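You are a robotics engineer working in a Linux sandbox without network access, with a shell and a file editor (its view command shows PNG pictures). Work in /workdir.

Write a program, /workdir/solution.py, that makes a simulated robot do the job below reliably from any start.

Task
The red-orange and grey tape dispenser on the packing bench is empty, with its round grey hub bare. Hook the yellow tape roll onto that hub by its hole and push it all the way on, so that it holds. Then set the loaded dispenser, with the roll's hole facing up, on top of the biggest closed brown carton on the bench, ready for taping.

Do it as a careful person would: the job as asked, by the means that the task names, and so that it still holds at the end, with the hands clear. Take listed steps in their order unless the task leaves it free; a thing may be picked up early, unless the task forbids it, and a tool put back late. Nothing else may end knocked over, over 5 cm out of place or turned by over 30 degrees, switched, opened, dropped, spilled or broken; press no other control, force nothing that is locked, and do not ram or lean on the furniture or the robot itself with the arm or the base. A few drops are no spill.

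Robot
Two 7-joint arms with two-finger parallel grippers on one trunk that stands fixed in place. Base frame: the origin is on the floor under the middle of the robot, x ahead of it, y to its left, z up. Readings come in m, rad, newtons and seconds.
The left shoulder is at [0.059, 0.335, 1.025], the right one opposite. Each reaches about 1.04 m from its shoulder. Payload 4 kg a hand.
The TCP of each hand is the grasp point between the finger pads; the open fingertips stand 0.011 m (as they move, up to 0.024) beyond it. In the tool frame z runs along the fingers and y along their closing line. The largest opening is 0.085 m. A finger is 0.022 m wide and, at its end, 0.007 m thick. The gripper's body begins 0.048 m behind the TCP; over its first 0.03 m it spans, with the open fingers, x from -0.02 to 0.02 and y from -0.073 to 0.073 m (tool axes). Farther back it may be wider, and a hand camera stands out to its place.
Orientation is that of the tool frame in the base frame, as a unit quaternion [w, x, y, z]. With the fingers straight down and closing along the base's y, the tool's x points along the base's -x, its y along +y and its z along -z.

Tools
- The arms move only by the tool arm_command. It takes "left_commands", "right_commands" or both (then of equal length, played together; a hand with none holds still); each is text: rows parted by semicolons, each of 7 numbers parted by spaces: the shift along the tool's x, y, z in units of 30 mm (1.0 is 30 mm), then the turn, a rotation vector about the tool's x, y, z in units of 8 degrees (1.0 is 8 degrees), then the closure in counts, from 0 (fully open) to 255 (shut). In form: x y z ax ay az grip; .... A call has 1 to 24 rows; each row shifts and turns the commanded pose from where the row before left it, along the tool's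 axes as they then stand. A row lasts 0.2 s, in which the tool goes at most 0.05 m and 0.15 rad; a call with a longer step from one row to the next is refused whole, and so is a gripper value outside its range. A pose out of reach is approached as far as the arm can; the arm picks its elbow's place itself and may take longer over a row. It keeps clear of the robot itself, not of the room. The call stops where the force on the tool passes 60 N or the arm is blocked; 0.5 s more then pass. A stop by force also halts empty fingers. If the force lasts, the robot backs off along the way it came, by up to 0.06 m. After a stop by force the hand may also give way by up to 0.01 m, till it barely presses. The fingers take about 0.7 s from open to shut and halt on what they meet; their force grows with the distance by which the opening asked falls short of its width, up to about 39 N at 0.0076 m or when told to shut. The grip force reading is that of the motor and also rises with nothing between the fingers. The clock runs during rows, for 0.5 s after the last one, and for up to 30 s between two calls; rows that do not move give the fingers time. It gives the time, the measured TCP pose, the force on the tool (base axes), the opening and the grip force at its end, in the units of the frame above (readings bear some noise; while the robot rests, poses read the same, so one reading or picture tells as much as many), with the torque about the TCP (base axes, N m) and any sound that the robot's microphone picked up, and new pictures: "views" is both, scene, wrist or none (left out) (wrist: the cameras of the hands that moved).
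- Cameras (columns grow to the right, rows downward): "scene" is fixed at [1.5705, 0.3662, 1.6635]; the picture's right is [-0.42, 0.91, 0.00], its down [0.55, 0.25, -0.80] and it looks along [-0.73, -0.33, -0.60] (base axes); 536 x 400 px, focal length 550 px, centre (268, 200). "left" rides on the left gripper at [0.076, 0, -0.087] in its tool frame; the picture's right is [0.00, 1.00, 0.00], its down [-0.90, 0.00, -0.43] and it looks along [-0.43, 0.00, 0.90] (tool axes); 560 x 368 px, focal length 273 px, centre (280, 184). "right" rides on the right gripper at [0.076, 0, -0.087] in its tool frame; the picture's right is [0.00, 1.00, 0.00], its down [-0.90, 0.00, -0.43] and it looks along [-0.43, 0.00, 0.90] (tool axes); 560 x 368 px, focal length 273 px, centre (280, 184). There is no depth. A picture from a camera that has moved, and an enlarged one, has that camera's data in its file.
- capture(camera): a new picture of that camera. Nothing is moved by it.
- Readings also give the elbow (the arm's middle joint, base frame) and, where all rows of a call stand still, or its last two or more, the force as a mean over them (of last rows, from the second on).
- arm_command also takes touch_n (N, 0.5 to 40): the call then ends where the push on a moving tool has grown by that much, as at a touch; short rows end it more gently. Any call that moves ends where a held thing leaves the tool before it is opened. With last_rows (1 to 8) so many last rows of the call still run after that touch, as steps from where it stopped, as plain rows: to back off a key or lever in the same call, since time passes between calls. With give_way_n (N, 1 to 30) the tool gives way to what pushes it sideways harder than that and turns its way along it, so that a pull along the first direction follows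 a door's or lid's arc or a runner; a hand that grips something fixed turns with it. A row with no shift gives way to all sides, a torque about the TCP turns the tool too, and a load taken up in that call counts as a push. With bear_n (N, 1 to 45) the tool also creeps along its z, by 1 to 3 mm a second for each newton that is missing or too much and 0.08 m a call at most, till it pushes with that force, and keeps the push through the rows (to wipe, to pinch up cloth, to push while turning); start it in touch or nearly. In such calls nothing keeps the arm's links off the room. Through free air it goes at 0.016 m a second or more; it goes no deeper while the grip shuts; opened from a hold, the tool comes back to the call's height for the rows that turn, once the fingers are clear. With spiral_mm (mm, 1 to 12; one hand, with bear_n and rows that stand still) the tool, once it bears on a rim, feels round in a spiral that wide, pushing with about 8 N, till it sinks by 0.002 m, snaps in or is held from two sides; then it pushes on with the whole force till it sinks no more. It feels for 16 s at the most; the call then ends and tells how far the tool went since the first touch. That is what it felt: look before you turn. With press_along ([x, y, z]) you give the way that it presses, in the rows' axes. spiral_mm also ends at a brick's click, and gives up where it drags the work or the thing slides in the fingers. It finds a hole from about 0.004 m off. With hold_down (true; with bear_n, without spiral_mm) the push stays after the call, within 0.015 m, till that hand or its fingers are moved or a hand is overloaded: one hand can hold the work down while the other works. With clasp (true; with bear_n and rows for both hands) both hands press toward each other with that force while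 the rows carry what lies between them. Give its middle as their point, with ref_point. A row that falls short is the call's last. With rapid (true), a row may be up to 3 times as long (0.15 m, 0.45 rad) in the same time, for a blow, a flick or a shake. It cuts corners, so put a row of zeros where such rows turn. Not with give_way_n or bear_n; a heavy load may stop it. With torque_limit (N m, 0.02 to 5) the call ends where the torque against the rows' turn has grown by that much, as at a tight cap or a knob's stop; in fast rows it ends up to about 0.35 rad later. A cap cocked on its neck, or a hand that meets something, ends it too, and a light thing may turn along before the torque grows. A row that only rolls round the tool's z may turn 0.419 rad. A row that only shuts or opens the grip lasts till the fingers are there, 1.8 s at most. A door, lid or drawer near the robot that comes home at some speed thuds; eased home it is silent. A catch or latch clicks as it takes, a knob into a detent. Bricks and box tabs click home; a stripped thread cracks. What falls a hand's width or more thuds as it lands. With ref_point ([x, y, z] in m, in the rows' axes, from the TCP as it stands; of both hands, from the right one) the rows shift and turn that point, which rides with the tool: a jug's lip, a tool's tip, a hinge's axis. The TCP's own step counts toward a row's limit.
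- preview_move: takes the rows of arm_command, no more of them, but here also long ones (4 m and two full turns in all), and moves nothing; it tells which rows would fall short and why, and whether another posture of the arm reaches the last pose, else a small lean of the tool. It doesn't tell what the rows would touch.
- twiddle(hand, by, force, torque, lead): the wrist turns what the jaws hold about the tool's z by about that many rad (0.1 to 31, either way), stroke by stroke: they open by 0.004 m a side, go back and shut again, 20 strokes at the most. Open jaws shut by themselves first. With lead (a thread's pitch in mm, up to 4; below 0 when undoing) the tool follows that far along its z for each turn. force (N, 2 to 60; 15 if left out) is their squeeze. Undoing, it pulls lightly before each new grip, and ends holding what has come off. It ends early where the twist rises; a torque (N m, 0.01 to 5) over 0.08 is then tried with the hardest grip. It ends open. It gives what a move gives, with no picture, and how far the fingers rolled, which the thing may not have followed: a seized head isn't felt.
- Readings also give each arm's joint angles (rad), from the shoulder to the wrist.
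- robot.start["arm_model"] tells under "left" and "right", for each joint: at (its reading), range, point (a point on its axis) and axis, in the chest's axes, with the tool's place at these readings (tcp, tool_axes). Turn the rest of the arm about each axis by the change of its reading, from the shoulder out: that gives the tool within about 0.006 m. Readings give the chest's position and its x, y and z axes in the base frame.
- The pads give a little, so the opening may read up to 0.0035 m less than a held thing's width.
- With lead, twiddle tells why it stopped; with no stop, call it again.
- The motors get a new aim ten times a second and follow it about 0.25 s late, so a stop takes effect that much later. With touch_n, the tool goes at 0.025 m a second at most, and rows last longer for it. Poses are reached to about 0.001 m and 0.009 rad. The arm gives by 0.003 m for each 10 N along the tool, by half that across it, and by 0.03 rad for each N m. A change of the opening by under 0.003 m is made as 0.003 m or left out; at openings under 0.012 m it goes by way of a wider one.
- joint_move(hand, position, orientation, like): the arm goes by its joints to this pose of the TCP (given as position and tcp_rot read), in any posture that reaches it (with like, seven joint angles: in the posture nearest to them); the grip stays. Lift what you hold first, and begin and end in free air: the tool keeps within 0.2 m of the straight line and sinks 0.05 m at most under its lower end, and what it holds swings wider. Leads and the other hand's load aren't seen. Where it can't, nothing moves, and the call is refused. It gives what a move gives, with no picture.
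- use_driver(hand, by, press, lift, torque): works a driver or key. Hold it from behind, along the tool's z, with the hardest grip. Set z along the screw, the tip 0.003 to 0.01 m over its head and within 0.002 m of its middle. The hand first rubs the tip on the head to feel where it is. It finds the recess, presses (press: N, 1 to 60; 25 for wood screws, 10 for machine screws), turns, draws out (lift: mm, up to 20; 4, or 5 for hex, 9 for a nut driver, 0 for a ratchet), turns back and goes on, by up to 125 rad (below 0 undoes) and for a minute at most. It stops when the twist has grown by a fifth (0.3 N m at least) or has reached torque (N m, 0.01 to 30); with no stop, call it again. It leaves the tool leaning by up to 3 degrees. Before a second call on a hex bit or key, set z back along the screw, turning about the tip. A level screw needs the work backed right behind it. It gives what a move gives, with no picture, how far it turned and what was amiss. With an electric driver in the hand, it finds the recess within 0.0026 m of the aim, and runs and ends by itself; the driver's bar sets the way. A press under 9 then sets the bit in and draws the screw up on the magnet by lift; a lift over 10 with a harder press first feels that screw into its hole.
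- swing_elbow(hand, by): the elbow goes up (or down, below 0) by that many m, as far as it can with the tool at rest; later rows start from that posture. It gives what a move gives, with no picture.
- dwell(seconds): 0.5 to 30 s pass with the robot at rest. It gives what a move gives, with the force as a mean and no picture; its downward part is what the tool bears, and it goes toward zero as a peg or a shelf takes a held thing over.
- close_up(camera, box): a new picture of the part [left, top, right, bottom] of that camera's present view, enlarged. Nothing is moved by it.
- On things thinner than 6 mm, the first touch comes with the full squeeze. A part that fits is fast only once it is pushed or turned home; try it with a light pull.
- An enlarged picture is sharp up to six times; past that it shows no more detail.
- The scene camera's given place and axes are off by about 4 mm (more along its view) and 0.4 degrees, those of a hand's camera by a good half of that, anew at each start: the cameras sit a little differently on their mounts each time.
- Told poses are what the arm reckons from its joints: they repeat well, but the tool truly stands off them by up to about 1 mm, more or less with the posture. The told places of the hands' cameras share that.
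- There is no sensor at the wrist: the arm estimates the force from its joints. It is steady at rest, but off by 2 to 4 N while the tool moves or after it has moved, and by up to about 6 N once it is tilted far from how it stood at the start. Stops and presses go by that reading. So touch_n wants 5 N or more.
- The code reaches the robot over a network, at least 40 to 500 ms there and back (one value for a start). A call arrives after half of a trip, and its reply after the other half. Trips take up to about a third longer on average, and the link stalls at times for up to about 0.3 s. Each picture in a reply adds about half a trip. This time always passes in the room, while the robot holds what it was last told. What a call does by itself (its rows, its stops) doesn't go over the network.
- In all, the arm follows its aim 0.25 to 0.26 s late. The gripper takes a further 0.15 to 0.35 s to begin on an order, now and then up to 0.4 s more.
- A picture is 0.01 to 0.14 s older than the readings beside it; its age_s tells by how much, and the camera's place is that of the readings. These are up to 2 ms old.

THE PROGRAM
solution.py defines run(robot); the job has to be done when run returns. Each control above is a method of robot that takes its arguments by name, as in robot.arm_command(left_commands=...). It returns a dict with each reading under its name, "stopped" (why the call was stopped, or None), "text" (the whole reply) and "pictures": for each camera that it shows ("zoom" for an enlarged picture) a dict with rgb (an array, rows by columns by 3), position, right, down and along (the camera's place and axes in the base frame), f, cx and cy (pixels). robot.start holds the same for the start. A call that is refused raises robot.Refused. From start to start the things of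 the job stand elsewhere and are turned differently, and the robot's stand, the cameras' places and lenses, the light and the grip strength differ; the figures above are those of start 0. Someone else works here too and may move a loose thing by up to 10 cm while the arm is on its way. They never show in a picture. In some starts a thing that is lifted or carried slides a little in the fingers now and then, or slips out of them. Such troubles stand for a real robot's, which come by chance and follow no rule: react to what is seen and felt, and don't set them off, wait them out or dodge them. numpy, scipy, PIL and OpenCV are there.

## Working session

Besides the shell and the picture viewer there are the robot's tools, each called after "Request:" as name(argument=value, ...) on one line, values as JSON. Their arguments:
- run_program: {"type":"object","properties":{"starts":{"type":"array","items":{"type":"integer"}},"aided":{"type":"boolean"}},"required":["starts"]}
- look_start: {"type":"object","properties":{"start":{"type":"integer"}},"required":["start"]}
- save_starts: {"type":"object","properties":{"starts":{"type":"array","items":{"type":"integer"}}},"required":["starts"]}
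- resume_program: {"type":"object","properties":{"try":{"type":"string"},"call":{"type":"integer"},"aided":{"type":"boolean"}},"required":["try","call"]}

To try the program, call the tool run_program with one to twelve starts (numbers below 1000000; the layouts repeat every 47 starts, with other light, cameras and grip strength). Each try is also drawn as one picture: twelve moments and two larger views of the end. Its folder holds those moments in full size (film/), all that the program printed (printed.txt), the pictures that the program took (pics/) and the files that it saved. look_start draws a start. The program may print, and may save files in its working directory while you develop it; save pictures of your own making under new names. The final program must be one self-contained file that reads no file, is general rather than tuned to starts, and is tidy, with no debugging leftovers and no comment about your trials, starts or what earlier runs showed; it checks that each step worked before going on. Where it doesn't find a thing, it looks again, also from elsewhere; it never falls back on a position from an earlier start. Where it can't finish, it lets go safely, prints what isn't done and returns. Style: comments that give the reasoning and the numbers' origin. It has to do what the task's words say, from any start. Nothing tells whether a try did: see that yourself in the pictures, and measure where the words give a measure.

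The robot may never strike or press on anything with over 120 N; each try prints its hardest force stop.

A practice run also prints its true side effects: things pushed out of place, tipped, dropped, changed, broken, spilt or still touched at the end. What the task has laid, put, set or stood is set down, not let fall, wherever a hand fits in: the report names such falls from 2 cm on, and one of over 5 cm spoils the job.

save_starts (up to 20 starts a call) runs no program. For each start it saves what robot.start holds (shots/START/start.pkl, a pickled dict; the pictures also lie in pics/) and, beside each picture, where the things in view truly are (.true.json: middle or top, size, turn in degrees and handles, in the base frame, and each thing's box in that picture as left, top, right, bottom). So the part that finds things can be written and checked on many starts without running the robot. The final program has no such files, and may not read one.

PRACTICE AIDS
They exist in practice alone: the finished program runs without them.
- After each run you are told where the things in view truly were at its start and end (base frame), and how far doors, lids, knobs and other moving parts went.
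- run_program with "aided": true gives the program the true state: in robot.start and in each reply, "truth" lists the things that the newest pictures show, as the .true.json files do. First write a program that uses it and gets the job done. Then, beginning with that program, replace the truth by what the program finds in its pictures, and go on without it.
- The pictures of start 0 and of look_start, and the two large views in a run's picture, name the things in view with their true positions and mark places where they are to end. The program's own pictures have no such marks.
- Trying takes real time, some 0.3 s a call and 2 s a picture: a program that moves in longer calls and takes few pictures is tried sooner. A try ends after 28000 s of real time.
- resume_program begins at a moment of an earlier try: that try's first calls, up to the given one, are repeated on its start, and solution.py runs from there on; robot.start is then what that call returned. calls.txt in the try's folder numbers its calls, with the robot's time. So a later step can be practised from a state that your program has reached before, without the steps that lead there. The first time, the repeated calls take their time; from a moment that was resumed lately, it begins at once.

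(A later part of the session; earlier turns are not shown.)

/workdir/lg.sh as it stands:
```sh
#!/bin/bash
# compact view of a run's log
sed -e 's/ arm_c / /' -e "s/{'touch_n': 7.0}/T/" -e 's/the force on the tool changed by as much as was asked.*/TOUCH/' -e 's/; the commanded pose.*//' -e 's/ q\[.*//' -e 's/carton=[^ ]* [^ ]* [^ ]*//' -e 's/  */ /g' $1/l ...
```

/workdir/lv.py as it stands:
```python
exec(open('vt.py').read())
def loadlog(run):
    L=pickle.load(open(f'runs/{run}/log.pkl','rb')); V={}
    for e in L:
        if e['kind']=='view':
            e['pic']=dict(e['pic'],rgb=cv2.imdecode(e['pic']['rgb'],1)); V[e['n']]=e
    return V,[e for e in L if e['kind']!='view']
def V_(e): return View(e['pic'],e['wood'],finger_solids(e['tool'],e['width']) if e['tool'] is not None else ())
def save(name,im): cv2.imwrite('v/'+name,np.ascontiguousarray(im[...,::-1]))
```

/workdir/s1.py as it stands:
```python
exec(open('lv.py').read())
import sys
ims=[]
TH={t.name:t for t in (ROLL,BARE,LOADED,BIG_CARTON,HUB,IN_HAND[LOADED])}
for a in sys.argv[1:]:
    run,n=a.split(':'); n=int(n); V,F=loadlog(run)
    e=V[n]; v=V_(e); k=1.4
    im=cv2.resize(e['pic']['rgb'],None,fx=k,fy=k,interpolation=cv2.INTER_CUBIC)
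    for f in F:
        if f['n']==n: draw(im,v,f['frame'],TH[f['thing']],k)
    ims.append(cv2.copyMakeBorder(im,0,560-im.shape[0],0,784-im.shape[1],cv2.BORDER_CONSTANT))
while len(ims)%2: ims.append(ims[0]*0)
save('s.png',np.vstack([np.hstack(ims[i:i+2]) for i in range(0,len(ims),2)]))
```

Request:
run_program(starts=[72,75,76,78,79,80], aided=true)

```text
start 72: the program ran to its end; ended at 170 s after 87 calls; force stops 0; side effects: none; picture: runs/030_start72/film.png
truly, at the start (base frame, m): dispenser hub middle [0.694, 0.11, 0.743], turned to -0.0 degrees (shut 0.0, open 360.0); tape dispenser middle [0.713, 0.1, 0.749], turned -87.0 degrees; big carton middle [0.69, -0.186, 0.775], turned -27.0 degrees
truly, at the end (base frame, m): dispenser hub middle [0.688, -0.175, 0.873], turned to -6.8 degrees (shut 0.0, open 360.0); tape dispenser middle [0.705, -0.188, 0.879], turned -95.0 degrees; big carton middle [0.69, -0.186, 0.775], turned -27.0 degrees; wide tape roll middle [0.688, -0.175, 0.873], turned -138.0 degrees; packing carton front flap middle [0.92, 0.515, 0.87], turned to 6.0 degrees (shut -90.0, open 60.0)
truly, parts that move: dispenser hub turns from 0 (shut) to 360 (open) degrees: -0 at the start, -6.8 to 1.1 on the way, -6.8 at the end; packing carton front flap turns from -90 (shut) to 60 (open) degrees: 6 at the start, 6 to 6 on the way, 6 at the end; packing carton right flap turns from -90 (shut) to 60 (open) degrees: 5 at the start, 5 to 5 on the way, 5 at the end; packing carton left flap turns from -90 (shut) to 60 (open) degrees: 7 at the start, 7 to 7 on the way, 7 at the end; packing carton back flap turns from -90 (shut) to 60 (open) degrees: 4 at the start, 4 to 4 on the way, 4 at the end
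Setback (dev drop) at [0.6944, 0.2865, 0.8497]
Setback: the roll slipped out of the fingers
Done: the loaded dispenser stands on the big carton.

start 75: the program ran to its end; ended at 159 s after 83 calls; force stops 0; side effects: none; picture: runs/030_start75/film.png
truly, at the start (base frame, m): dispenser hub middle [0.889, 0.18, 0.743], turned to -0.0 degrees (shut 0.0, open 360.0); tape dispenser middle [0.909, 0.172, 0.749], turned -78.0 degrees; big carton middle [0.943, -0.153, 0.775], turned -10.0 degrees
truly, at the end (base frame, m): dispenser hub middle [0.938, -0.14, 0.873], turned to 10.6 degrees (shut 0.0, open 360.0); tape dispenser middle [0.954, -0.154, 0.879], turned -99.0 degrees; big carton middle [0.943, -0.153, 0.775], turned -10.0 degrees; packing carton front flap middle [0.92, 0.465, 0.87], turned to 6.0 degrees (shut -90.0, open 60.0)
truly, parts that move: dispenser hub turns from 0 (shut) to 360 (open) degrees: -0 at the start, -0 to 19.4 on the way, 10.6 at the end; packing carton front flap turns from -90 (shut) to 60 (open) degrees: 6 at the start, 6 to 6 on the way, 6 at the end; packing carton right flap turns from -90 (shut) to 60 (open) degrees: 5 at the start, 5 to 5 on the way, 5 at the end; packing carton left flap turns from -90 (shut) to 60 (open) degrees: 7 at the start, 7 to 7 on the way, 7 at the end; packing carton back flap turns from -90 (shut) to 60 (open) degrees: 4 at the start, 4 to 4 on the way, 4 at the end; parcel scale tare button slides from 0 (shut) to 2 (open) mm: -0 at the start, -0 to -0 on the way, -0 at the end; sheet end turns from -120 (shut) to 120 (open) degrees: 0 at the start, 0 to 0 on the way, 0 at the end; sheet end turns from -120 (shut) to 120 (open) degrees: 0 at the start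, 0 to 0 on the way, 0 at the end
Setback (dev drop) at [0.8897, 0.2261, 0.8622]
Done: the loaded dispenser stands on the big carton.

start 76: the program ran to its end; ended at 309 s after 140 calls; force stops 0; side effects: none; picture: runs/030_start76/film.png
truly, at the start (base frame, m): dispenser hub middle [0.892, 0.042, 0.743], turned to -0.0 degrees (shut 0.0, open 360.0); tape dispenser middle [0.894, 0.063, 0.749], turned 28.0 degrees; big carton middle [0.838, -0.274, 0.775], turned 118.0 degrees
truly, at the end (base frame, m): dispenser hub middle [0.908, 0.01, 0.743], turned to -0.6 degrees (shut 0.0, open 360.0); tape dispenser middle [0.911, 0.031, 0.749], turned 25.0 degrees; big carton middle [0.838, -0.274, 0.775], turned 118.0 degrees; packing carton front flap middle [0.92, 0.415, 0.87], turned to 6.0 degrees (shut -90.0, open 60.0)
truly, parts that move: dispenser hub turns from 0 (shut) to 360 (open) degrees: -0 at the start, -0.7 to -0 on the way, -0.6 at the end; packing carton front flap turns from -90 (shut) to 60 (open) degrees: 6 at the start, 6 to 6 on the way, 6 at the end; packing carton right flap turns from -90 (shut) to 60 (open) degrees: 5 at the start, 5 to 5 on the way, 5 at the end; packing carton back flap turns from -90 (shut) to 60 (open) degrees: 4 at the start, 4 to 4 on the way, 4 at the end; packing carton left flap turns from -90 (shut) to 60 (open) degrees: 7 at the start, 7 to 7 on the way, 7 at the end; parcel scale tare button slides from 0 (shut) to 2 (open) mm: -0 at the start, -0 to -0 on the way, -0 at the end
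Setback (dev drop) at [0.8579, 0.1469, 0.8708]
Setback: the roll slipped out of the fingers
Setback: the fingers didn't get the loaded dispenser by its wall
Setback: the fingers didn't get the loaded dispenser by its wall
Setback: the fingers didn't get the loaded dispenser by its wall
Setback: the fingers didn't get the loaded dispenser by its wall
Setback: the fingers didn't get the loaded dispenser by its wall
Setback: the fingers didn't get the loaded dispenser by its wall
Not done, or not seen to be done: set the dispenser on the big carton

start 78: the program ran to its end; ended at 105 s after 63 calls; force stops 0; side effects: none; picture: runs/030_start78/film.png
truly, at the start (base frame, m): dispenser hub middle [0.64, -0.067, 0.743], turned to -0.0 degrees (shut 0.0, open 360.0); tape dispenser middle [0.658, -0.055, 0.749], turned -25.0 degrees; big carton middle [0.637, -0.311, 0.775], turned -1.0 degrees; wide tape roll middle [0.67, 0.28, 0.74], turned -90.0 degrees
truly, at the end (base frame, m): dispenser hub middle [0.623, -0.311, 0.873], turned to 1.6 degrees (shut 0.0, open 360.0); tape dispenser middle [0.643, -0.306, 0.879], turned -42.0 degrees; big carton middle [0.637, -0.311, 0.775], turned -1.0 degrees; wide tape roll middle [0.623, -0.311, 0.873], turned -131.0 degrees; packing carton front flap middle [0.87, 0.465, 0.87], turned to 6.0 degrees (shut -90.0, open 60.0); packing carton right flap middle [0.93, 0.381, 0.866], turned to 5.0 degrees (shut -90.0, open 60.0)
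truly, parts that move: dispenser hub turns from 0 (shut) to 360 (open) degrees: -0 at the start, -2.6 to 1.6 on the way, 1.6 at the end; packing carton front flap turns from -90 (shut) to 60 (open) degrees: 6 at the start, 6 to 6 on the way, 6 at the end; packing carton right flap turns from -90 (shut) to 60 (open) degrees: 5 at the start, 5 to 5 on the way, 5 at the end; packing carton back flap turns from -90 (shut) to 60 (open) degrees: 4 at the start, 4 to 4 on the way, 4 at the end; packing carton left flap turns from -90 (shut) to 60 (open) degrees: 7 at the start, 7 to 7 on the way, 7 at the end
Setback (dev drop) at [0.6108, -0.1052, 0.8486]
Setback: the roll slipped out of the fingers
Done: the loaded dispenser stands on the big carton.

start 79: the program ran to its end; ended at 159 s after 81 calls; force stops 0; side effects: none; picture: runs/030_start79/film.png
truly, at the start (base frame, m): dispenser hub middle [0.897, 0.052, 0.743], turned to -0.0 degrees (shut 0.0, open 360.0); tape dispenser middle [0.901, 0.031, 0.749], turned -137.0 degrees; big carton middle [0.818, -0.226, 0.775], turned -168.0 degrees; wide tape roll middle [0.72, 0.33, 0.74], turned -90.0 degrees
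truly, at the end (base frame, m): dispenser hub middle [0.825, -0.215, 0.873], turned to -0.6 degrees (shut 0.0, open 360.0); tape dispenser middle [0.822, -0.236, 0.879], turned -155.0 degrees; big carton middle [0.818, -0.226, 0.775], turned -168.0 degrees; wide tape roll middle [0.825, -0.215, 0.873], turned -105.0 degrees; packing carton front flap middle [0.92, 0.515, 0.87], turned to 6.0 degrees (shut -90.0, open 60.0)
truly, parts that move: dispenser hub turns from 0 (shut) to 360 (open) degrees: -0 at the start, -4.1 to 2.3 on the way, -0.6 at the end; packing carton front flap turns from -90 (shut) to 60 (open) degrees: 6 at the start, 6 to 6 on the way, 6 at the end; packing carton right flap turns from -90 (shut) to 60 (open) degrees: 5 at the start, 5 to 5 on the way, 5 at the end; packing carton left flap turns from -90 (shut) to 60 (open) degrees: 7 at the start, 7 to 7 on the way, 7 at the end; packing carton back flap turns from -90 (shut) to 60 (open) degrees: 4 at the start, 4 to 4 on the way, 4 at the end; sheet end turns from -120 (shut) to 120 (open) degrees: 0 at the start, 0 to 0 on the way, 0 at the end
Setback (dev drop) at [0.7631, 0.2285, 0.8431]
Setback: the roll slipped out of the fingers
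Done: the loaded dispenser stands on the big carton.

start 80: the program ran to its end; ended at 603 s after 227 calls; force stops 0; side effects: none; picture: runs/030_start80/film.png
truly, at the start (base frame, m): dispenser hub middle [0.867, 0.13, 0.743], turned to -0.0 degrees (shut 0.0, open 360.0); tape dispenser middle [0.888, 0.126, 0.749], turned -68.0 degrees; big carton middle [0.755, -0.255, 0.775], turned -35.0 degrees; wide tape roll middle [0.72, 0.28, 0.74], turned -90.0 degrees
truly, at the end (base frame, m): dispenser hub middle [0.897, 0.13, 0.743], turned to 14.0 degrees (shut 0.0, open 360.0); tape dispenser middle [0.917, 0.124, 0.749], turned -74.0 degrees; big carton middle [0.755, -0.255, 0.775], turned -35.0 degrees; packing carton front flap middle [0.92, 0.465, 0.87], turned to 6.0 degrees (shut -90.0, open 60.0); wide tape roll middle [0.783, 0.158, 0.769], turned -84.0 degrees
truly, parts that move: dispenser hub turns from 0 (shut) to 360 (open) degrees: -0 at the start, -0 to 14 on the way, 14 at the end; packing carton front flap turns from -90 (shut) to 60 (open) degrees: 6 at the start, 6 to 6 on the way, 6 at the end; packing carton right flap turns from -90 (shut) to 60 (open) degrees: 5 at the start, 5 to 5 on the way, 5 at the end; packing carton back flap turns from -90 (shut) to 60 (open) degrees: 4 at the start, 4 to 4 on the way, 4 at the end; packing carton left flap turns from -90 (shut) to 60 (open) degrees: 7 at the start, 7 to 7 on the way, 7 at the end
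Setback (dev drop) at [0.8465, 0.0871, 0.8777]
Setback: the roll slipped out of the fingers
Setback: not found: roll
Setback: not found: roll
Setback: not found: roll
Setback: not found: roll
Setback: not found: roll
Setback: not found: roll
Setback: not found: roll
Not done, or not seen to be done: hook the roll onto the hub, push it all the way on, set the dispenser on the big carton
```

```bash
cd /workdir && ./lg.sh runs/030_start76 | grep -A32 'slipped' | cut -c1-130; python3 s1.py 030_start76:24 030_start76:29 030_start80:25 030_start80:27 2>&1 | tail -1;  ./lg.sh runs/030_start80 | grep -A12 'slipped' | grep capture | cut -c1-130; ./lg.sh runs/030_start75 | grep -A12 'dev drop' | cut -c1-130
```

```text
Setback: the roll slipped out of the fingers
== stand_back
[18] t43.5 left r1 p[0.8579, 0.1469, 0.8708] F[0.4, 1.4, 0.6] w0.0221
[19] t45.0 left r3 p[0.8579, 0.1471, 0.9302] F[0.4, 0.1, 1.3] w0.0221
[20] t47.7 left r10 p[0.5694, 0.3607, 1.0803] F[0.4, 2.6, 1.0] w0.0221
[21] t49.4 left r1 p[0.5701, 0.3603, 1.0801] F[0.4, 2.2, 1.3] w0.0853
== stand_back
== survey
[22] capture scene dispenser=[0.904, 0.043, 0.749]/26.0/0 
[24] capture left dispenser=[0.904, 0.043, 0.749]/26.0/0 
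[26] capture right dispenser=[0.904, 0.043, 0.749]/26.0/0 
 find [22] loaded dispenser q0.60 [0.857 0.1648 0.71 ] yaw -136 tilt 0.0 err [-45. 142.8 0. ]
 find [24] loaded dispenser q0.38 [0.8564 0.1609 0.71 ] yaw -146 tilt 0.0 err [-45.6 138.9 0. ]
 find [26] loaded dispenser q0.58 [0.8608 0.1432 0.71 ] yaw -153 tilt 0.0 err [-41.2 121.2 0. ]
 find [22] big carton q0.72 [ 0.8353 -0.2723 0.71 ] yaw 118 tilt 0.0 err [-2.7 1.7 -0. ]
 find [24] big carton q0.43 [1.0364 0.4233 0.71 ] yaw 0 tilt 0.0 err [198.4 697.3 -0. ]
 find [26] big carton q0.95 [ 0.8384 -0.2776 0.71 ] yaw 118 tilt 0.0 err [ 0.4 -3.6 -0. ]
== push_home
[27] t61.7 left r11 p[0.8607, 0.1653, 0.8481] F[1.1, 1.0, 1.1] w0.0853
[29] capture left roll=[0.859, 0.159, 0.74]/-89.0/0 dispenser=[0.904, 0.043, 0.749]/26.0/0 
 fit [29] roll q0.99 [0.8562 0.1611 0.7103] yaw -136 tilt 0.0 err [-2.8 2.1 0.3]
[30] t64.8 left r4 p[0.8597, 0.1601, 0.8011] F[0.1, 0.4, 0.5] w0.0853
[31] t67.1 left r8 T p[0.8613, 0.1605, 0.7845] F[-2.5, 1.8, 6.8] w0.0857
[32] t68.0 left r1 p[0.8612, 0.1603, 0.7846] F[0.9, 1.6, 3.4] w0.0853
[33] t70.9 left r24 {'touch_n': 20} p[0.8611, 0.1603, 0.7848] F[-0.3, 1.1, 1.8] w0.0853
 ! stopped in row 11 (left hand): TOUCH
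[34] t71.8 left r1 p[0.8607, 0.1598, 0.7863] F[0.2, 0.9, -0.5] w0.0853
[35] t75.7 left r24 {'touch_n': 30} p[0.8597, 0.1608, 0.7849] F[0.0, 0.1, 3.1] w0.0853
 ! stopped in row 16 (left hand): TOUCH
[36] t76.7 left r1 p[0.8612, 0.1603, 0.7865] F[1.0, -0.2, 1.2] w0.0853
[37] t81.6 left r24 {'touch_n': 40} p[0.8595, 0.1609, 0.7848] F[0.5, 0.3, 3.5] w0.0853
 ! stopped in row 21 (left hand): TOUCH
[38] t82.7 left r1 p[0.8609, 0.1604, 0.7859] F[0.7, -0.1, 1.2] w0.0853
KeyError: 25
[24] capture scene roll=[0.783, 0.158, 0.769]/-84.0/90 dispenser=[0.917, 0.124, 0.749]/-74.0/0 
[26] capture left roll=[0.783, 0.158, 0.769]/-84.0/90 dispenser=[0.917, 0.124, 0.749]/-74.0/0 
[28] capture right roll=[0.783, 0.158, 0.769]/-84.0/90 dispenser=[0.917, 0.124, 0.749]/-74.0/0 
Setback (dev drop) at [0.8897, 0.2261, 0.8622]
[23] t50.2 left r3 p[0.8897, 0.2261, 0.8622] F[-0.1, -2.2, 1.0] w0.0208
[24] t51.7 left r24 T p[0.8907, 0.2255, 0.8621] F[1.2, -1.5, 0.7] w0.0208
 ! stopped in row 4 (left hand): TOUCH
[25] t62.2 left r2 {'bear_n': 8} p[0.8883, 0.2296, 0.8048] F[0.5, -2.6, -0.8] w0.0204
 ! the left tool went since the first touch: [-0.0024, 0.0039, -0.0574]
 ! stopped in row 2 (left hand): it sank and bears again, or is held from two sides
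[26] t63.8 left r1 p[0.8884, 0.2298, 0.8079] F[0.8, -1.2, -0.5] w0.0204
== let_go
[27] t65.8 left r1 p[0.8886, 0.23, 0.8063] F[0.3, -1.5, -0.3] w0.0456
[28] t67.2 left r4 p[0.8886, 0.23, 0.8668] F[0.2, -2.4, -1.1] w0.0456
== push_home
[29] t68.5 left r2 p[0.8899, 0.1799, 0.8484] F[-0.2, -3.1, -0.8] w0.0456
```

```bash
cd /workdir; ls; cat mk.sh; wc -l src/*; cat src/a_geom.py
```

```text
__pycache__
c1.py
c2.py
cal.py
data.py
dg.py
e1.py
e2.py
e3.py
e4.py
exp_push.py
lg.sh
lib0.py
lv.py
m1.py
mk.sh
mont.py
pics
runs
s1.py
s2.py
s3.py
sheet.py
shots
solution.py
src
src_v1
start0
sub.py
t1.py
t10.py
t11.py
t2.py
t3.py
t5.py
t6.py
t7.py
t8.py
t9.py
v
vt.py
#!/bin/bash
cd /workdir; if [ "$1" = final ]; then cat src/[a-y]_*.py > solution.py; else cat src/[a-z]_*.py > solution.py; fi; python3 -m py_compile solution.py && wc -l solution.py
  192 src/a_geom.py
  366 src/b_vision.py
  200 src/c_arm.py
  458 src/d_job.py
   83 src/z_dev.py
 1299 total
"""Load the tape dispenser with the yellow roll and set it on the big carton.

The dispenser lies on its side with the hub pointing up. The roll is wider than the jaws, so it
is taken by its wall, threaded onto the hub and pushed home with two fingertips until it snaps.
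The loaded dispenser is then carried with one finger inside the hollow hub and one outside the
roll. Every thing is located by fitting its outline to the pictures, and again just before it is
touched, because someone else may have moved it.

Lengths are in metres, angles in radians, forces in newtons. A pose is a 4 x 4 matrix.
"""
import collections

import cv2
import numpy as np
from scipy.spatial.transform import Rotation

# ---- The things ----------------------------------------------------------------------------
# Sizes are triangulated from close pictures. Each thing's frame lies in the middle of its foot
# (the dispenser's on the hub's axis), with z up.
BENCH = 0.71                                  # height of the bench top
CARTON = np.array([0.226, 0.156, 0.128])      # the other closed cartons are much smaller
ROLL_OUTER, ROLL_CORE, ROLL_HOLE = 0.0585, 0.0416, 0.0382  # radii: tape, card core, hole
ROLL_HEIGHT = 0.06
HUB_OUTER, HUB_INNER, HUB_TOP = 0.0346, 0.0316, 0.0685
HUB_SPOKES = 0.044                            # the hub is hollow down to this height
SEAT = 0.0025                                 # height of a roll's underside when fully on
WALL = ((-0.040, 0.0625, 0.0), (0.086, 0.071, 0.070))      # the red wall: two opposite corners
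CHEEK = ((0.060, 0.005, 0.0), (0.088, 0.0625, 0.068))      # the grey block with the roller
PIN = ((0.033, 0.064, 0.070), (0.038, 0.069, 0.079))       # stands on the red wall
FLAP = ((-0.064, 0.050, 0.0), (-0.040, 0.066, 0.062))      # clear plastic, at the wall's end
LOADED_MIDDLE = np.array([0.012, 0.010, 0.0])              # middle of the loaded dispenser

UP = np.array([0.0, 0.0, 1.0])
DEG = np.pi / 180


# ---- Geometry ------------------------------------------------------------------------------
def unit(v):
    return v / np.linalg.norm(v, axis=-1, keepdims=True)


def turn(vector):
    return Rotation.from_rotvec(vector).as_matrix()


def pose(position, rotation=np.eye(3)):
    matrix = np.eye(4)
    matrix[:3, :3], matrix[:3, 3] = rotation, position
    return matrix


def flat_pose(x, y, z, yaw=0.0):
    return pose([x, y, z], turn(UP * yaw))


def at(frame, points):
    """Points given in a frame, in that frame's parent."""
    return np.asarray(points, float) @ frame[:3, :3].T + frame[:3, 3]


def shifted(frame, by):
    return pose(by) @ frame


def raised(frame, by):
    return shifted(frame, UP * by)


def yaw_of(frame):
    return np.arctan2(frame[1, 0], frame[0, 0])


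def tilt_of(frame):
    return np.arccos(np.clip(frame[2, 2], -1, 1))


def apart(a, b):
    """Horizontal distance between two poses."""
    return np.linalg.norm(a[:2, 3] - b[:2, 3])


def between(a, b, count):
    """Poses evenly spaced from one to another, both included."""
    twist = Rotation.from_matrix(a[:3, :3].T @ b[:3, :3]).as_rotvec()
    return [pose(a[:3, 3] * (1 - t) + b[:3, 3] * t, a[:3, :3] @ turn(twist * t))
            for t in np.linspace(0, 1, count)]


def circle(radius, z, count):
    angle = (np.arange(count) + 0.5) * 2 * np.pi / count
    return np.c_[radius * np.cos(angle), radius * np.sin(angle), np.full(count, z)]


class Box:
    def __init__(self, frame, low, high):
        self.frame, self.inverse = frame, np.linalg.inv(frame)
        self.middle, self.half = np.add(low, high) / 2, np.abs(np.subtract(high, low)) / 2

    def distance(self, points):
        """Distance of each point from the box; 0 inside."""
        beyond = np.abs(at(self.inverse, points) - self.middle) - self.half
        return np.linalg.norm(np.maximum(beyond, 0), axis=-1)

    def points(self):
        axes = np.linspace(self.middle - self.half, self.middle + self.half, 4).T
        return at(self.frame, np.stack(np.meshgrid(*axes), -1).reshape(-1, 3))


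class Tube:
    def __init__(self, frame, inner, outer, height):
        self.frame, self.inverse = frame, np.linalg.inv(frame)
        self.inner, self.outer, self.height = inner, outer, height

    def distance(self, points):
        local = at(self.inverse, points)
        radius, z = np.hypot(local[..., 0], local[..., 1]), local[..., 2]
        return np.hypot(np.maximum(0, np.maximum(self.inner - radius, radius - self.outer)),
                        np.maximum(0, np.maximum(-z, z - self.height)))

    def points(self):
        return at(self.frame, np.vstack([circle(self.outer, z, 24) for z in (0, self.height)]))


def points_of(solids):
    return np.vstack([solid.points() for solid in solids])


def gap(points, solids):
    return min((solid.distance(points).min() for solid in solids), default=np.inf)


def roll_solids(frame):
    return [Tube(frame, ROLL_HOLE, ROLL_OUTER, ROLL_HEIGHT)]


def frame_solids(frame):
    """The dispenser without its hub."""
    return [Box(frame, *part) for part in (WALL, CHEEK, PIN, FLAP)]


def bare_solids(frame):
    return frame_solids(frame) + [Tube(frame, HUB_INNER, HUB_OUTER, HUB_TOP)]


def loaded_solids(frame):
    return bare_solids(frame) + roll_solids(frame @ pose(UP * SEAT))


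def carton_solids(frame):
    return [Box(frame, CARTON * [-0.5, -0.5, 0], CARTON * [0.5, 0.5, 1])]


# ---- The hand ------------------------------------------------------------------------------
OPEN = 0.085
FINGER_HALF_WIDTH = 0.011
CAMERA = np.array([0.076, 0.0, -0.087])       # the hand camera's place in the tool frame
HOVER = 0.06                  # this far over its goal, a hand clears the thing and sees all of it


def tip_beyond(opening):
    """How far the fingertips stand beyond the TCP: 11 mm open, 24 mm shut, on 57 mm links."""
    return np.sqrt(0.057 ** 2 - (opening / 2 - 0.0052) ** 2) - 0.0315


def tip_below(opening, lean):
    """How far the lowest corner of a leaning fingertip lies under the TCP."""
    return tip_beyond(opening) * np.cos(lean) + FINGER_HALF_WIDTH * np.sin(lean)


def finger_solids(tool, opening):
    """For each side of the gripper: the pad, the finger, its links and the knuckle."""
    tip, pad = tip_beyond(opening), opening / 2
    parts = [(0.011, pad, pad + 0.008, tip - 0.02, tip),
             (0.012, pad, pad + 0.015, tip - 0.04, tip - 0.02),
             (0.016, pad - 0.004, pad + 0.032, -0.048, tip - 0.04),
             (0.02, 0, 0.073, -0.10, -0.048)]
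    return [Box(tool, (-x, side * inner, back), (x, side * outer, front))
            for x, inner, outer, back, front in parts for side in (-1, 1)]


def hand_points(opening):
    """Points all over the gripper, its camera and the wrist behind it, in the tool frame."""
    solids = finger_solids(np.eye(4), opening) + [Box(pose(CAMERA), [-0.027] * 3, [0.027] * 3)]
    wrist = [circle(0.047, -z, 16) for z in np.arange(0.10, 0.36, 0.02)]
    return np.vstack([points_of(solids)] + wrist)


def tool_rotation(heading, lean):
    """Fingers leaning from straight down toward the heading; closing line level; camera on top."""
    return turn(UP * heading) @ turn([0, -lean, 0]) @ np.diag([1.0, -1.0, -1.0])
```

```bash
cd /workdir; cat src/b_vision.py
```

```text
# ---- Pictures ------------------------------------------------------------------------------
# The part of the bench that the arms can work on, searched in cells of 4 mm.
CELL = 0.004
GRID = np.stack(np.meshgrid(np.arange(0.44, 1.20, CELL), np.arange(-0.56, 0.70, CELL),
                            indexing="ij"), -1)


def project(picture, points):
    """Column and row of points in a picture; far outside it for points behind the camera."""
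    offset = np.asarray(points) - picture["position"]
    depth = np.maximum(offset @ picture["along"], 1e-3)
    across = np.stack([offset @ picture["right"], offset @ picture["down"]], -1)
    return across * (picture["f"] / depth)[..., None] + [picture["cx"], picture["cy"]]


def camera_moved(picture, by):
    return {**picture, "position": picture["position"] + by}


def sample(image, pixels):
    """Values at a two-dimensional array of pixel places; 0 outside the image."""
    pixels = np.clip(pixels - 0.5, -9, 9999).astype(np.float32)   # pixel 0 spans 0 to 1
    return cv2.remap(image, pixels, None, cv2.INTER_LINEAR, borderValue=0)


def on_plane(z):
    return np.dstack([GRID, np.full(GRID.shape[:2], z)])


def wood_colour(picture):
    """The colour of the lit bench top in a wide picture: that camera's white balance."""
    rgb = sample(picture["rgb"], project(picture, on_plane(BENCH))).reshape(-1, 3).astype(float)
    red, green, blue = rgb.T
    rgb = rgb[(blue > 0.3 * red) & (blue < 0.7 * red) & (green > 0.7 * red)]
    if len(rgb) < 500:
        return None
    return np.median(rgb[rgb[:, 0] >= np.percentile(rgb[:, 0], 40)], axis=0)


def silhouette(picture, solids):
    """Marks the pixels that solids cover, each taken as convex."""
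    mask = np.zeros(picture["rgb"].shape[:2], np.uint8)
    for solid in solids:
        corners = np.clip(project(picture, solid.points()), -9999, 9999).astype(np.int32)
        cv2.fillConvexPoly(mask, cv2.convexHull(corners), 1)
    return mask


class View:
    """A picture with maps (0 to 1) of the things' colours and of where no finger is in the way."""

    def __init__(self, picture, wood, fingers=()):
        self.picture, self.wood, self.eye = picture, wood, np.array(picture["position"], float)
        self.rgb = cv2.GaussianBlur(picture["rgb"].astype(np.float32), (0, 0), 0.8)
        relative = (self.rgb + 3) / (wood + 3).astype(np.float32)
        total = relative.sum(axis=2)
        blue = relative[..., 2] / total
        # Wood, lit or shaded, has hue 0 +- 0.01; the carton 0.03, the red wall over 0.1 and the
        # tape -0.1. The term 0.29 takes out the wood's own change from pale to dark grain.
        hue = (relative[..., 0] - relative[..., 1]) / total + 0.29 * (blue - 1 / 3)
        lit = np.clip((total - 0.25) / 0.2, 0, 1)              # colour is noise in the dark

        def ramp(value, low, high):
            return np.clip((value - low) / (high - low), 0, 1)

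        coloured = ramp(blue, 0.48, 0.42)
        self.maps = {"yellow": ramp(hue, -0.025, -0.075) * lit * coloured,
                     "red": ramp(hue, 0.07, 0.17),
                     "brown": ramp(hue, 0.008, 0.022) * ramp(hue, 0.15, 0.10) * coloured,
                     "grey": ramp(blue, 0.42, 0.52),
                     "wood": ramp(np.abs(hue), 0.025, 0.015) * ramp(blue, 0.45, 0.41) * lit}
        self.open = cv2.erode(1 - silhouette(picture, fingers), np.ones((7, 7)), borderValue=0)
        self.maps = {colour: image * self.open for colour, image in self.maps.items()}
        self.maps["light"] = np.log(total)
        self.maps["light grey"] = self.maps["light"] + self.maps["grey"]

    def pixels(self, points):
        return project(self.picture, points)

    def shows(self, points):
        """Which points lie in the picture and not behind a finger."""
        return sample(self.open, self.pixels(points)[None])[0] > 0

    def screened(self, points, solids):
        """Which points lie behind a solid."""
        sight = self.eye - points
        steps = np.arange(0.002, 0.25, 0.003)                  # finer than the thinnest wall
        line = points[:, None] + unit(sight)[:, None] * steps[:, None]
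        before_camera = steps < np.linalg.norm(sight, axis=1)[:, None]
        inside = [(solid.distance(line) == 0) & before_camera for solid in solids]
        return np.any(inside, axis=(0, 2))

    def from_above(self, image, z):
        """A map of the picture as it lies on the level plane at height z."""
        return sample(image, self.pixels(on_plane(z)))


# ---- Outlines ------------------------------------------------------------------------------
# An outline is a list of (colour, points, tangents, inward) in the thing's frame, as seen from an
# eye in that frame: the colour's map rises across the edge in the inward direction.
def ring_edge(colour, radius, z, inward, count, keep=None):
    points = circle(radius, z, count)
    radial = unit(points * [1, 1, 0])
    chosen = np.ones(count, bool) if keep is None else keep(points, radial)
    return colour, points[chosen], np.cross(UP, radial)[chosen], -inward * radial[chosen]


def box_edges(colour, low, high, eye, spacing):
    """The silhouette of a box: the edges between a face that is seen and one that is not."""
    corners, edges = np.array([low, high], float), []
    facing = [(eye < corners[0]), (eye > corners[1])]
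    for along in range(3):
        a, b = (along + 1) % 3, (along + 2) % 3
        for i, j in np.ndindex(2, 2):
            if facing[i][a] != facing[j][b]:
                length = corners[1, along] - corners[0, along]
                count = max(int(length / spacing), 1)
                points = np.zeros((count, 3))
                points[:, along] = corners[0, along] + (np.arange(count) + 0.5) * length / count
                points[:, a], points[:, b] = corners[i, a], corners[j, b]
                edges.append((colour, points, np.tile(np.eye(3)[along], (count, 1)),
                              unit(corners.mean(axis=0) - points)))
    return edges


def tape_edges(eye, foot):
    top = foot + ROLL_HEIGHT

    def side_seen(points, radial):
        return np.sum((eye - points) * radial, axis=1) > 0

    return [ring_edge("yellow", ROLL_OUTER, top, 1, 72, lambda *a: ~side_seen(*a)),
            ring_edge("yellow", ROLL_OUTER, foot + 0.001, 1, 72, side_seen),
            ring_edge("yellow", ROLL_CORE, top, -1, 60)]


def roll_outline(eye):
    """The hole's lower rim fixes the tilt, and is what has to meet the hub."""
    return tape_edges(eye, 0.0) + [ring_edge("light", ROLL_HOLE, ROLL_HEIGHT, -1, 60),
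                                   ring_edge("any", ROLL_HOLE, 0.0, 1, 72)]


def hub_edges():
    return [ring_edge("light", HUB_INNER, HUB_TOP, -1, 48),
            ring_edge("light grey", HUB_OUTER, HUB_TOP, 1, 48)]


def bare_outline(eye):
    return box_edges("red", *WALL, eye, 0.004) + hub_edges()


def loaded_outline(eye):
    return box_edges("red", *WALL, eye, 0.004) + tape_edges(eye, SEAT)


def carton_outline(eye):
    """Its glossy sides may mirror the wood, so the four edges of its top count as well."""
    corners = CARTON * [-0.5, -0.5, 0], CARTON * [0.5, 0.5, 1]
    return box_edges("brown", *corners, eye, 0.006) + box_edges("any", *corners, UP, 0.006)


# ---- Finding a thing in a picture ----------------------------------------------------------
# What a fit may change, of x, y, z and the three turns.
SHIFTING, SLIDING, LEVEL, FREE = [0, 1, 2], [0, 1, 5], [0, 1, 2, 5], [0, 1, 2, 3, 4, 5]
ALL_ROUND = np.arange(0, 360, 8) * DEG


def nudged(frame, step):
    """A pose after a small shift and a small turn about its own origin, both in base axes."""
    return pose(frame[:3, 3] + step[:3], turn(step[3:]) @ frame[:3, :3])


def patch(low, high):
    """Points that fill a level rectangle."""
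    axes = [np.arange(a + CELL / 2, b, CELL) for a, b in zip(low, high)]
    return np.stack(np.meshgrid(*axes), -1).reshape(-1, 2)


def annulus(inner, outer):
    points = patch((-outer, -outer), (outer, outer))
    radius = np.linalg.norm(points, axis=1)
    return points[(radius >= inner) & (radius <= outer)]


class Thing:
    """How a thing looks and where it can be pinched.

    Each of its `parts` is (colour, height, points in its frame, weight); `ring` is the wall to
    pinch: (inner radius, outer radius, top, how deep a finger may go inside).
    """

    def __init__(self, name, solids, outline, parts=(), yaws=(), ring=None, rough=0.0015):
        self.name, self.solids, self.outline = name, solids, outline
        self.parts, self.yaws, self.ring, self.rough = parts, yaws, ring, rough
        # The radius that it takes up when it swings about its axis.
        self.sweep = np.linalg.norm(points_of(solids(np.eye(4)))[:, :2], axis=1).max()

    def search(self, view, level):
        """The three poses on a level at which most parts show their colours, best first."""
        reach = int(max(np.linalg.norm(part[2], axis=1).max() for part in self.parts) / CELL) + 2
        scores = np.zeros((len(self.yaws),) + GRID.shape[:2], np.float32)
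        for colour, height, points, weight in self.parts:
            image = view.from_above(view.maps[colour], level + height)
            for score, yaw in zip(scores, self.yaws):
                cells = np.rint(points @ turn(UP * yaw)[:2, :2].T / CELL).astype(int) + reach
                kernel = np.zeros((2 * reach + 1,) * 2, np.float32)
                np.add.at(kernel, tuple(cells.T), weight / len(points))
                score += cv2.filter2D(image, -1, kernel, borderType=cv2.BORDER_CONSTANT)
        best, poses = scores.max(axis=0), []
        while len(poses) < 3 and best.max() > 0.45:
            i, j = np.unravel_index(best.argmax(), best.shape)
            poses.append(flat_pose(*GRID[i, j], level, self.yaws[scores[:, i, j].argmax()]))
            best[np.linalg.norm(GRID - GRID[i, j], axis=2) < 0.06] = 0
        return poses

    def edges(self, view, frame, others, window):
        """The outline that is not screened: colours, points, normals and where its edges lie.

        The last is a distance along the normal in pixels; NaN where there is no edge, and
        infinite where the picture doesn't show the point.
        """
        edges = [e for e in self.outline(at(np.linalg.inv(frame), view.eye)) if len(e[1])]
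        colours = np.concatenate([[e[0]] * len(e[1]) for e in edges])
        points, tangents, inward = (np.vstack([e[k] for e in edges]) for k in (1, 2, 3))
        seen = ~view.screened(at(frame, points), self.solids(frame) + list(others))
        shown = view.shows(at(frame, points))[seen]
        if shown.sum() < 30:
            return None
        colours, points, tangents, inward = (a[seen] for a in (colours, points, tangents, inward))
        pixels = view.pixels(at(frame, points))
        along = unit(view.pixels(at(frame, points + 1e-3 * tangents)) - pixels)
        normals = along[:, ::-1] * [1, -1]
        toward = view.pixels(at(frame, points + 1e-3 * inward)) - pixels
        normals *= np.where(np.sum(toward * normals, axis=1) < 0, -1, 1)[:, None]

        # The picture's gradient says where an edge lies; the step in colour, whether it is ours.
        offsets = np.arange(-window - 2, window + 2.01, 0.5)
        line = pixels[:, None] + offsets[:, None] * normals[:, None]
        rgb = sample(view.rgb, line)
        strength = np.linalg.norm(rgb[:, 5:-3] - rgb[:, 3:-5], axis=2)
        for colour in set(colours) - {"any"}:
            rows = colours == colour
            value = sample(view.maps[colour], line[rows])
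            step = (value[:, 8:] - value[:, :-8]) / (0.2 if "light" in colour else 0.5)
            strength[rows] *= np.clip(step, 0, 1) ** 2
        offsets = offsets[4:-4]
        best = np.argmax(np.sqrt(strength) * (1 - 0.5 * (offsets / window) ** 2), axis=1)
        rows, best = np.arange(len(best)), np.clip(best, 1, len(offsets) - 2)
        near = strength[rows[:, None], best[:, None] + [-1, 0, 1]]
        curve = np.minimum(near[:, 0] - 2 * near[:, 1] + near[:, 2], -1e-6)
        off = offsets[best] + np.clip(0.25 * (near[:, 0] - near[:, 2]) / curve, -0.5, 0.5)
        off[near[:, 1] < 2.5] = np.nan                         # no more than the picture's grain
        return colours, points, normals, np.where(shown, off, np.inf)

    def fit(self, view, frame, others=(), freedom=SLIDING, within=0.012, whole=False):
        """Moves a pose, at first up to `within` off, till the outline lies on the picture's edges.

        Returns the pose and its support: the share of the visible outline that lies on an edge.
        With `whole`, what the picture doesn't show counts against it: a part of another thing may
        look like a part of this one.
        """
        scale = view.picture["f"] / np.linalg.norm(at(frame, UP * 0.05) - view.eye)   # px per m
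        size = np.array([1, 1, 1, 15, 15, 15])[freedom] * 1e-3   # steps that move a rim by 1 mm
        for window in np.geomspace(max(within * scale, 4.0), 3.0, 7):
            found = self.edges(view, frame, others, window)
            if found is None:
                return frame, 0.0
            points, normals, off = (a[np.isfinite(found[3])] for a in found[1:])
            pixels = view.pixels(at(frame, points))
            slopes = np.stack([np.sum((view.pixels(at(nudged(frame, np.eye(6)[k] * s), points))
                                       - pixels) * normals, axis=1)
                               for k, s in zip(freedom, size)], axis=1)
            step = np.zeros(len(freedom))
            for spread in np.geomspace(window, max(window / 5, 0.7), 6):
                weighted = slopes.T * (1 + ((off - slopes @ step) / spread) ** 2) ** -2   # robust
                step = np.linalg.solve(weighted @ slopes + 0.05 * np.eye(len(step)), weighted @ off)
            change = np.zeros(6)
            change[freedom] = step * size
            frame = nudged(frame, change)
        found = self.edges(view, frame, others, 4.0)
        if found is None:
            return frame, 0.0
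        colours, off = (a[whole | ~np.isinf(found[3])] for a in (found[0], found[3]))
        on_edge = np.abs(off) < max(1.5, self.rough * scale)
        # A colour that is missing altogether rules the thing out: a lone roll is no dispenser.
        shares = [2 * on_edge[colours == colour].mean() for colour in set(colours) - {"any"}
                  if np.sum(colours == colour) >= 15]
        return frame, min(shares + [on_edge.mean()])

    def refit(self, view, frame, others, freedom, within):
        """The better of a wide and a narrow fit: a wide one may be led astray by other edges."""
        fits = [self.fit(view, frame, others, freedom, reach) for reach in (within / 3, within)]
        return max(fits, key=lambda found: found[1])

    def find(self, view, level, others=(), guesses=()):
        """The best fit on a level, from a search of the whole picture and from other guesses."""
        guesses = self.search(view, level) + list(guesses)
        fits = [self.fit(view, guess, others, within=0.015, whole=True) for guess in guesses]
        return max(fits, key=lambda found: found[1], default=(None, 0.0))


WALL_PATCH = patch(WALL[0][:2], WALL[1][:2])
TAPE_PATCH = annulus(ROLL_CORE + 0.002, ROLL_OUTER - 0.002)
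HUB_PATCH = annulus(0, HUB_OUTER)
CARTON_PATCH = patch(-CARTON[:2] / 2, CARTON[:2] / 2)
HUB_DEPTH = HUB_TOP - HUB_SPOKES - 0.004      # keeps a fingertip in the hub off its spokes

ROLL = Thing("roll", roll_solids, roll_outline,
             [("yellow", ROLL_HEIGHT, TAPE_PATCH, 1.0), ("yellow", ROLL_HEIGHT, HUB_PATCH, -1.0)],
             [0.0], (ROLL_HOLE, ROLL_OUTER, ROLL_HEIGHT, 0.025))
BARE = Thing("dispenser", bare_solids, bare_outline,
             [("red", 0.068, WALL_PATCH, 0.45), ("red", 0.04, WALL_PATCH, 0.15),
              ("grey", HUB_TOP, HUB_PATCH, 0.4),
              ("grey", 0.068, patch((0.062, 0.025), (0.082, 0.06)), 0.1),
              ("wood", 0.068, WALL_PATCH, -0.4), ("grey", 0.068, WALL_PATCH, -0.4)],
             ALL_ROUND)
LOADED = Thing("loaded dispenser", loaded_solids, loaded_outline,
               [("red", 0.068, WALL_PATCH, 0.4), ("yellow", SEAT + ROLL_HEIGHT, TAPE_PATCH, 0.5),
                ("grey", HUB_TOP, HUB_PATCH, 0.2), ("yellow", HUB_TOP, HUB_PATCH, -0.5)],
               ALL_ROUND, (HUB_INNER, ROLL_OUTER, HUB_TOP, HUB_DEPTH))
BIG_CARTON = Thing("big carton", carton_solids, carton_outline,
                   [("brown", CARTON[2], CARTON_PATCH, 0.5), ("brown", 0.0, CARTON_PATCH, 0.5),
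                    ("wood", CARTON[2], CARTON_PATCH, -0.5)], ALL_ROUND[ALL_ROUND < np.pi],
                   rough=0.003)

HUB = Thing("hub", bare_solids, lambda eye: hub_edges())
# The frame swings freely about the hub while that is held, so it tells nothing about the hold.
IN_HAND = {ROLL: ROLL,
           LOADED: Thing("roll on the hub", loaded_solids, lambda eye: tape_edges(eye, SEAT))}


class Clutter:
    """Whatever else stands on the bench, taken to be as tall as the open carton's flaps."""
    TOP = BENCH + 0.2

    def __init__(self, views, known):
        bare, other, floor = np.zeros((3,) + GRID.shape[:2], bool)
        for view in views:
            seen = view.from_above(view.open & (1 - silhouette(view.picture, known)), BENCH) > 0
            wood, grey = (view.from_above(view.maps[c], BENCH) > 0.5 for c in ("wood", "grey"))
            bare |= seen & wood
            floor |= seen & grey
            other |= seen & ~wood & ~grey
        under_known = np.any([s.distance(on_plane(BENCH + 0.01)) < 0.04 for s in known], axis=0)
        self.to_clutter = self.distances(other & ~bare & ~floor & ~under_known)
        self.to_bench_edge = self.distances(~bare & ~under_known)

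    @staticmethod
    def distances(cells):
        """Each cell's distance from the marked ones, less specks and lines under 2 cm wide."""
        cells = cv2.morphologyEx(cells.astype(np.uint8), cv2.MORPH_OPEN, np.ones((5, 5)))
        return cv2.distanceTransform(1 - cells, cv2.DIST_L2, 5) * CELL

    @staticmethod
    def cells(points):
        index = np.rint((points[..., :2] - GRID[0, 0]) / CELL).astype(int)
        return tuple(np.clip(index, 0, np.array(GRID.shape[:2]) - 1).T)

    def distance(self, points):
        return np.hypot(self.to_clutter[self.cells(points)], np.maximum(points[:, 2] - self.TOP, 0))

    def bare_radius(self, spot):
        """How far round a spot the bench top goes on with nothing unknown on it."""
        return self.to_bench_edge[self.cells(spot)]
```

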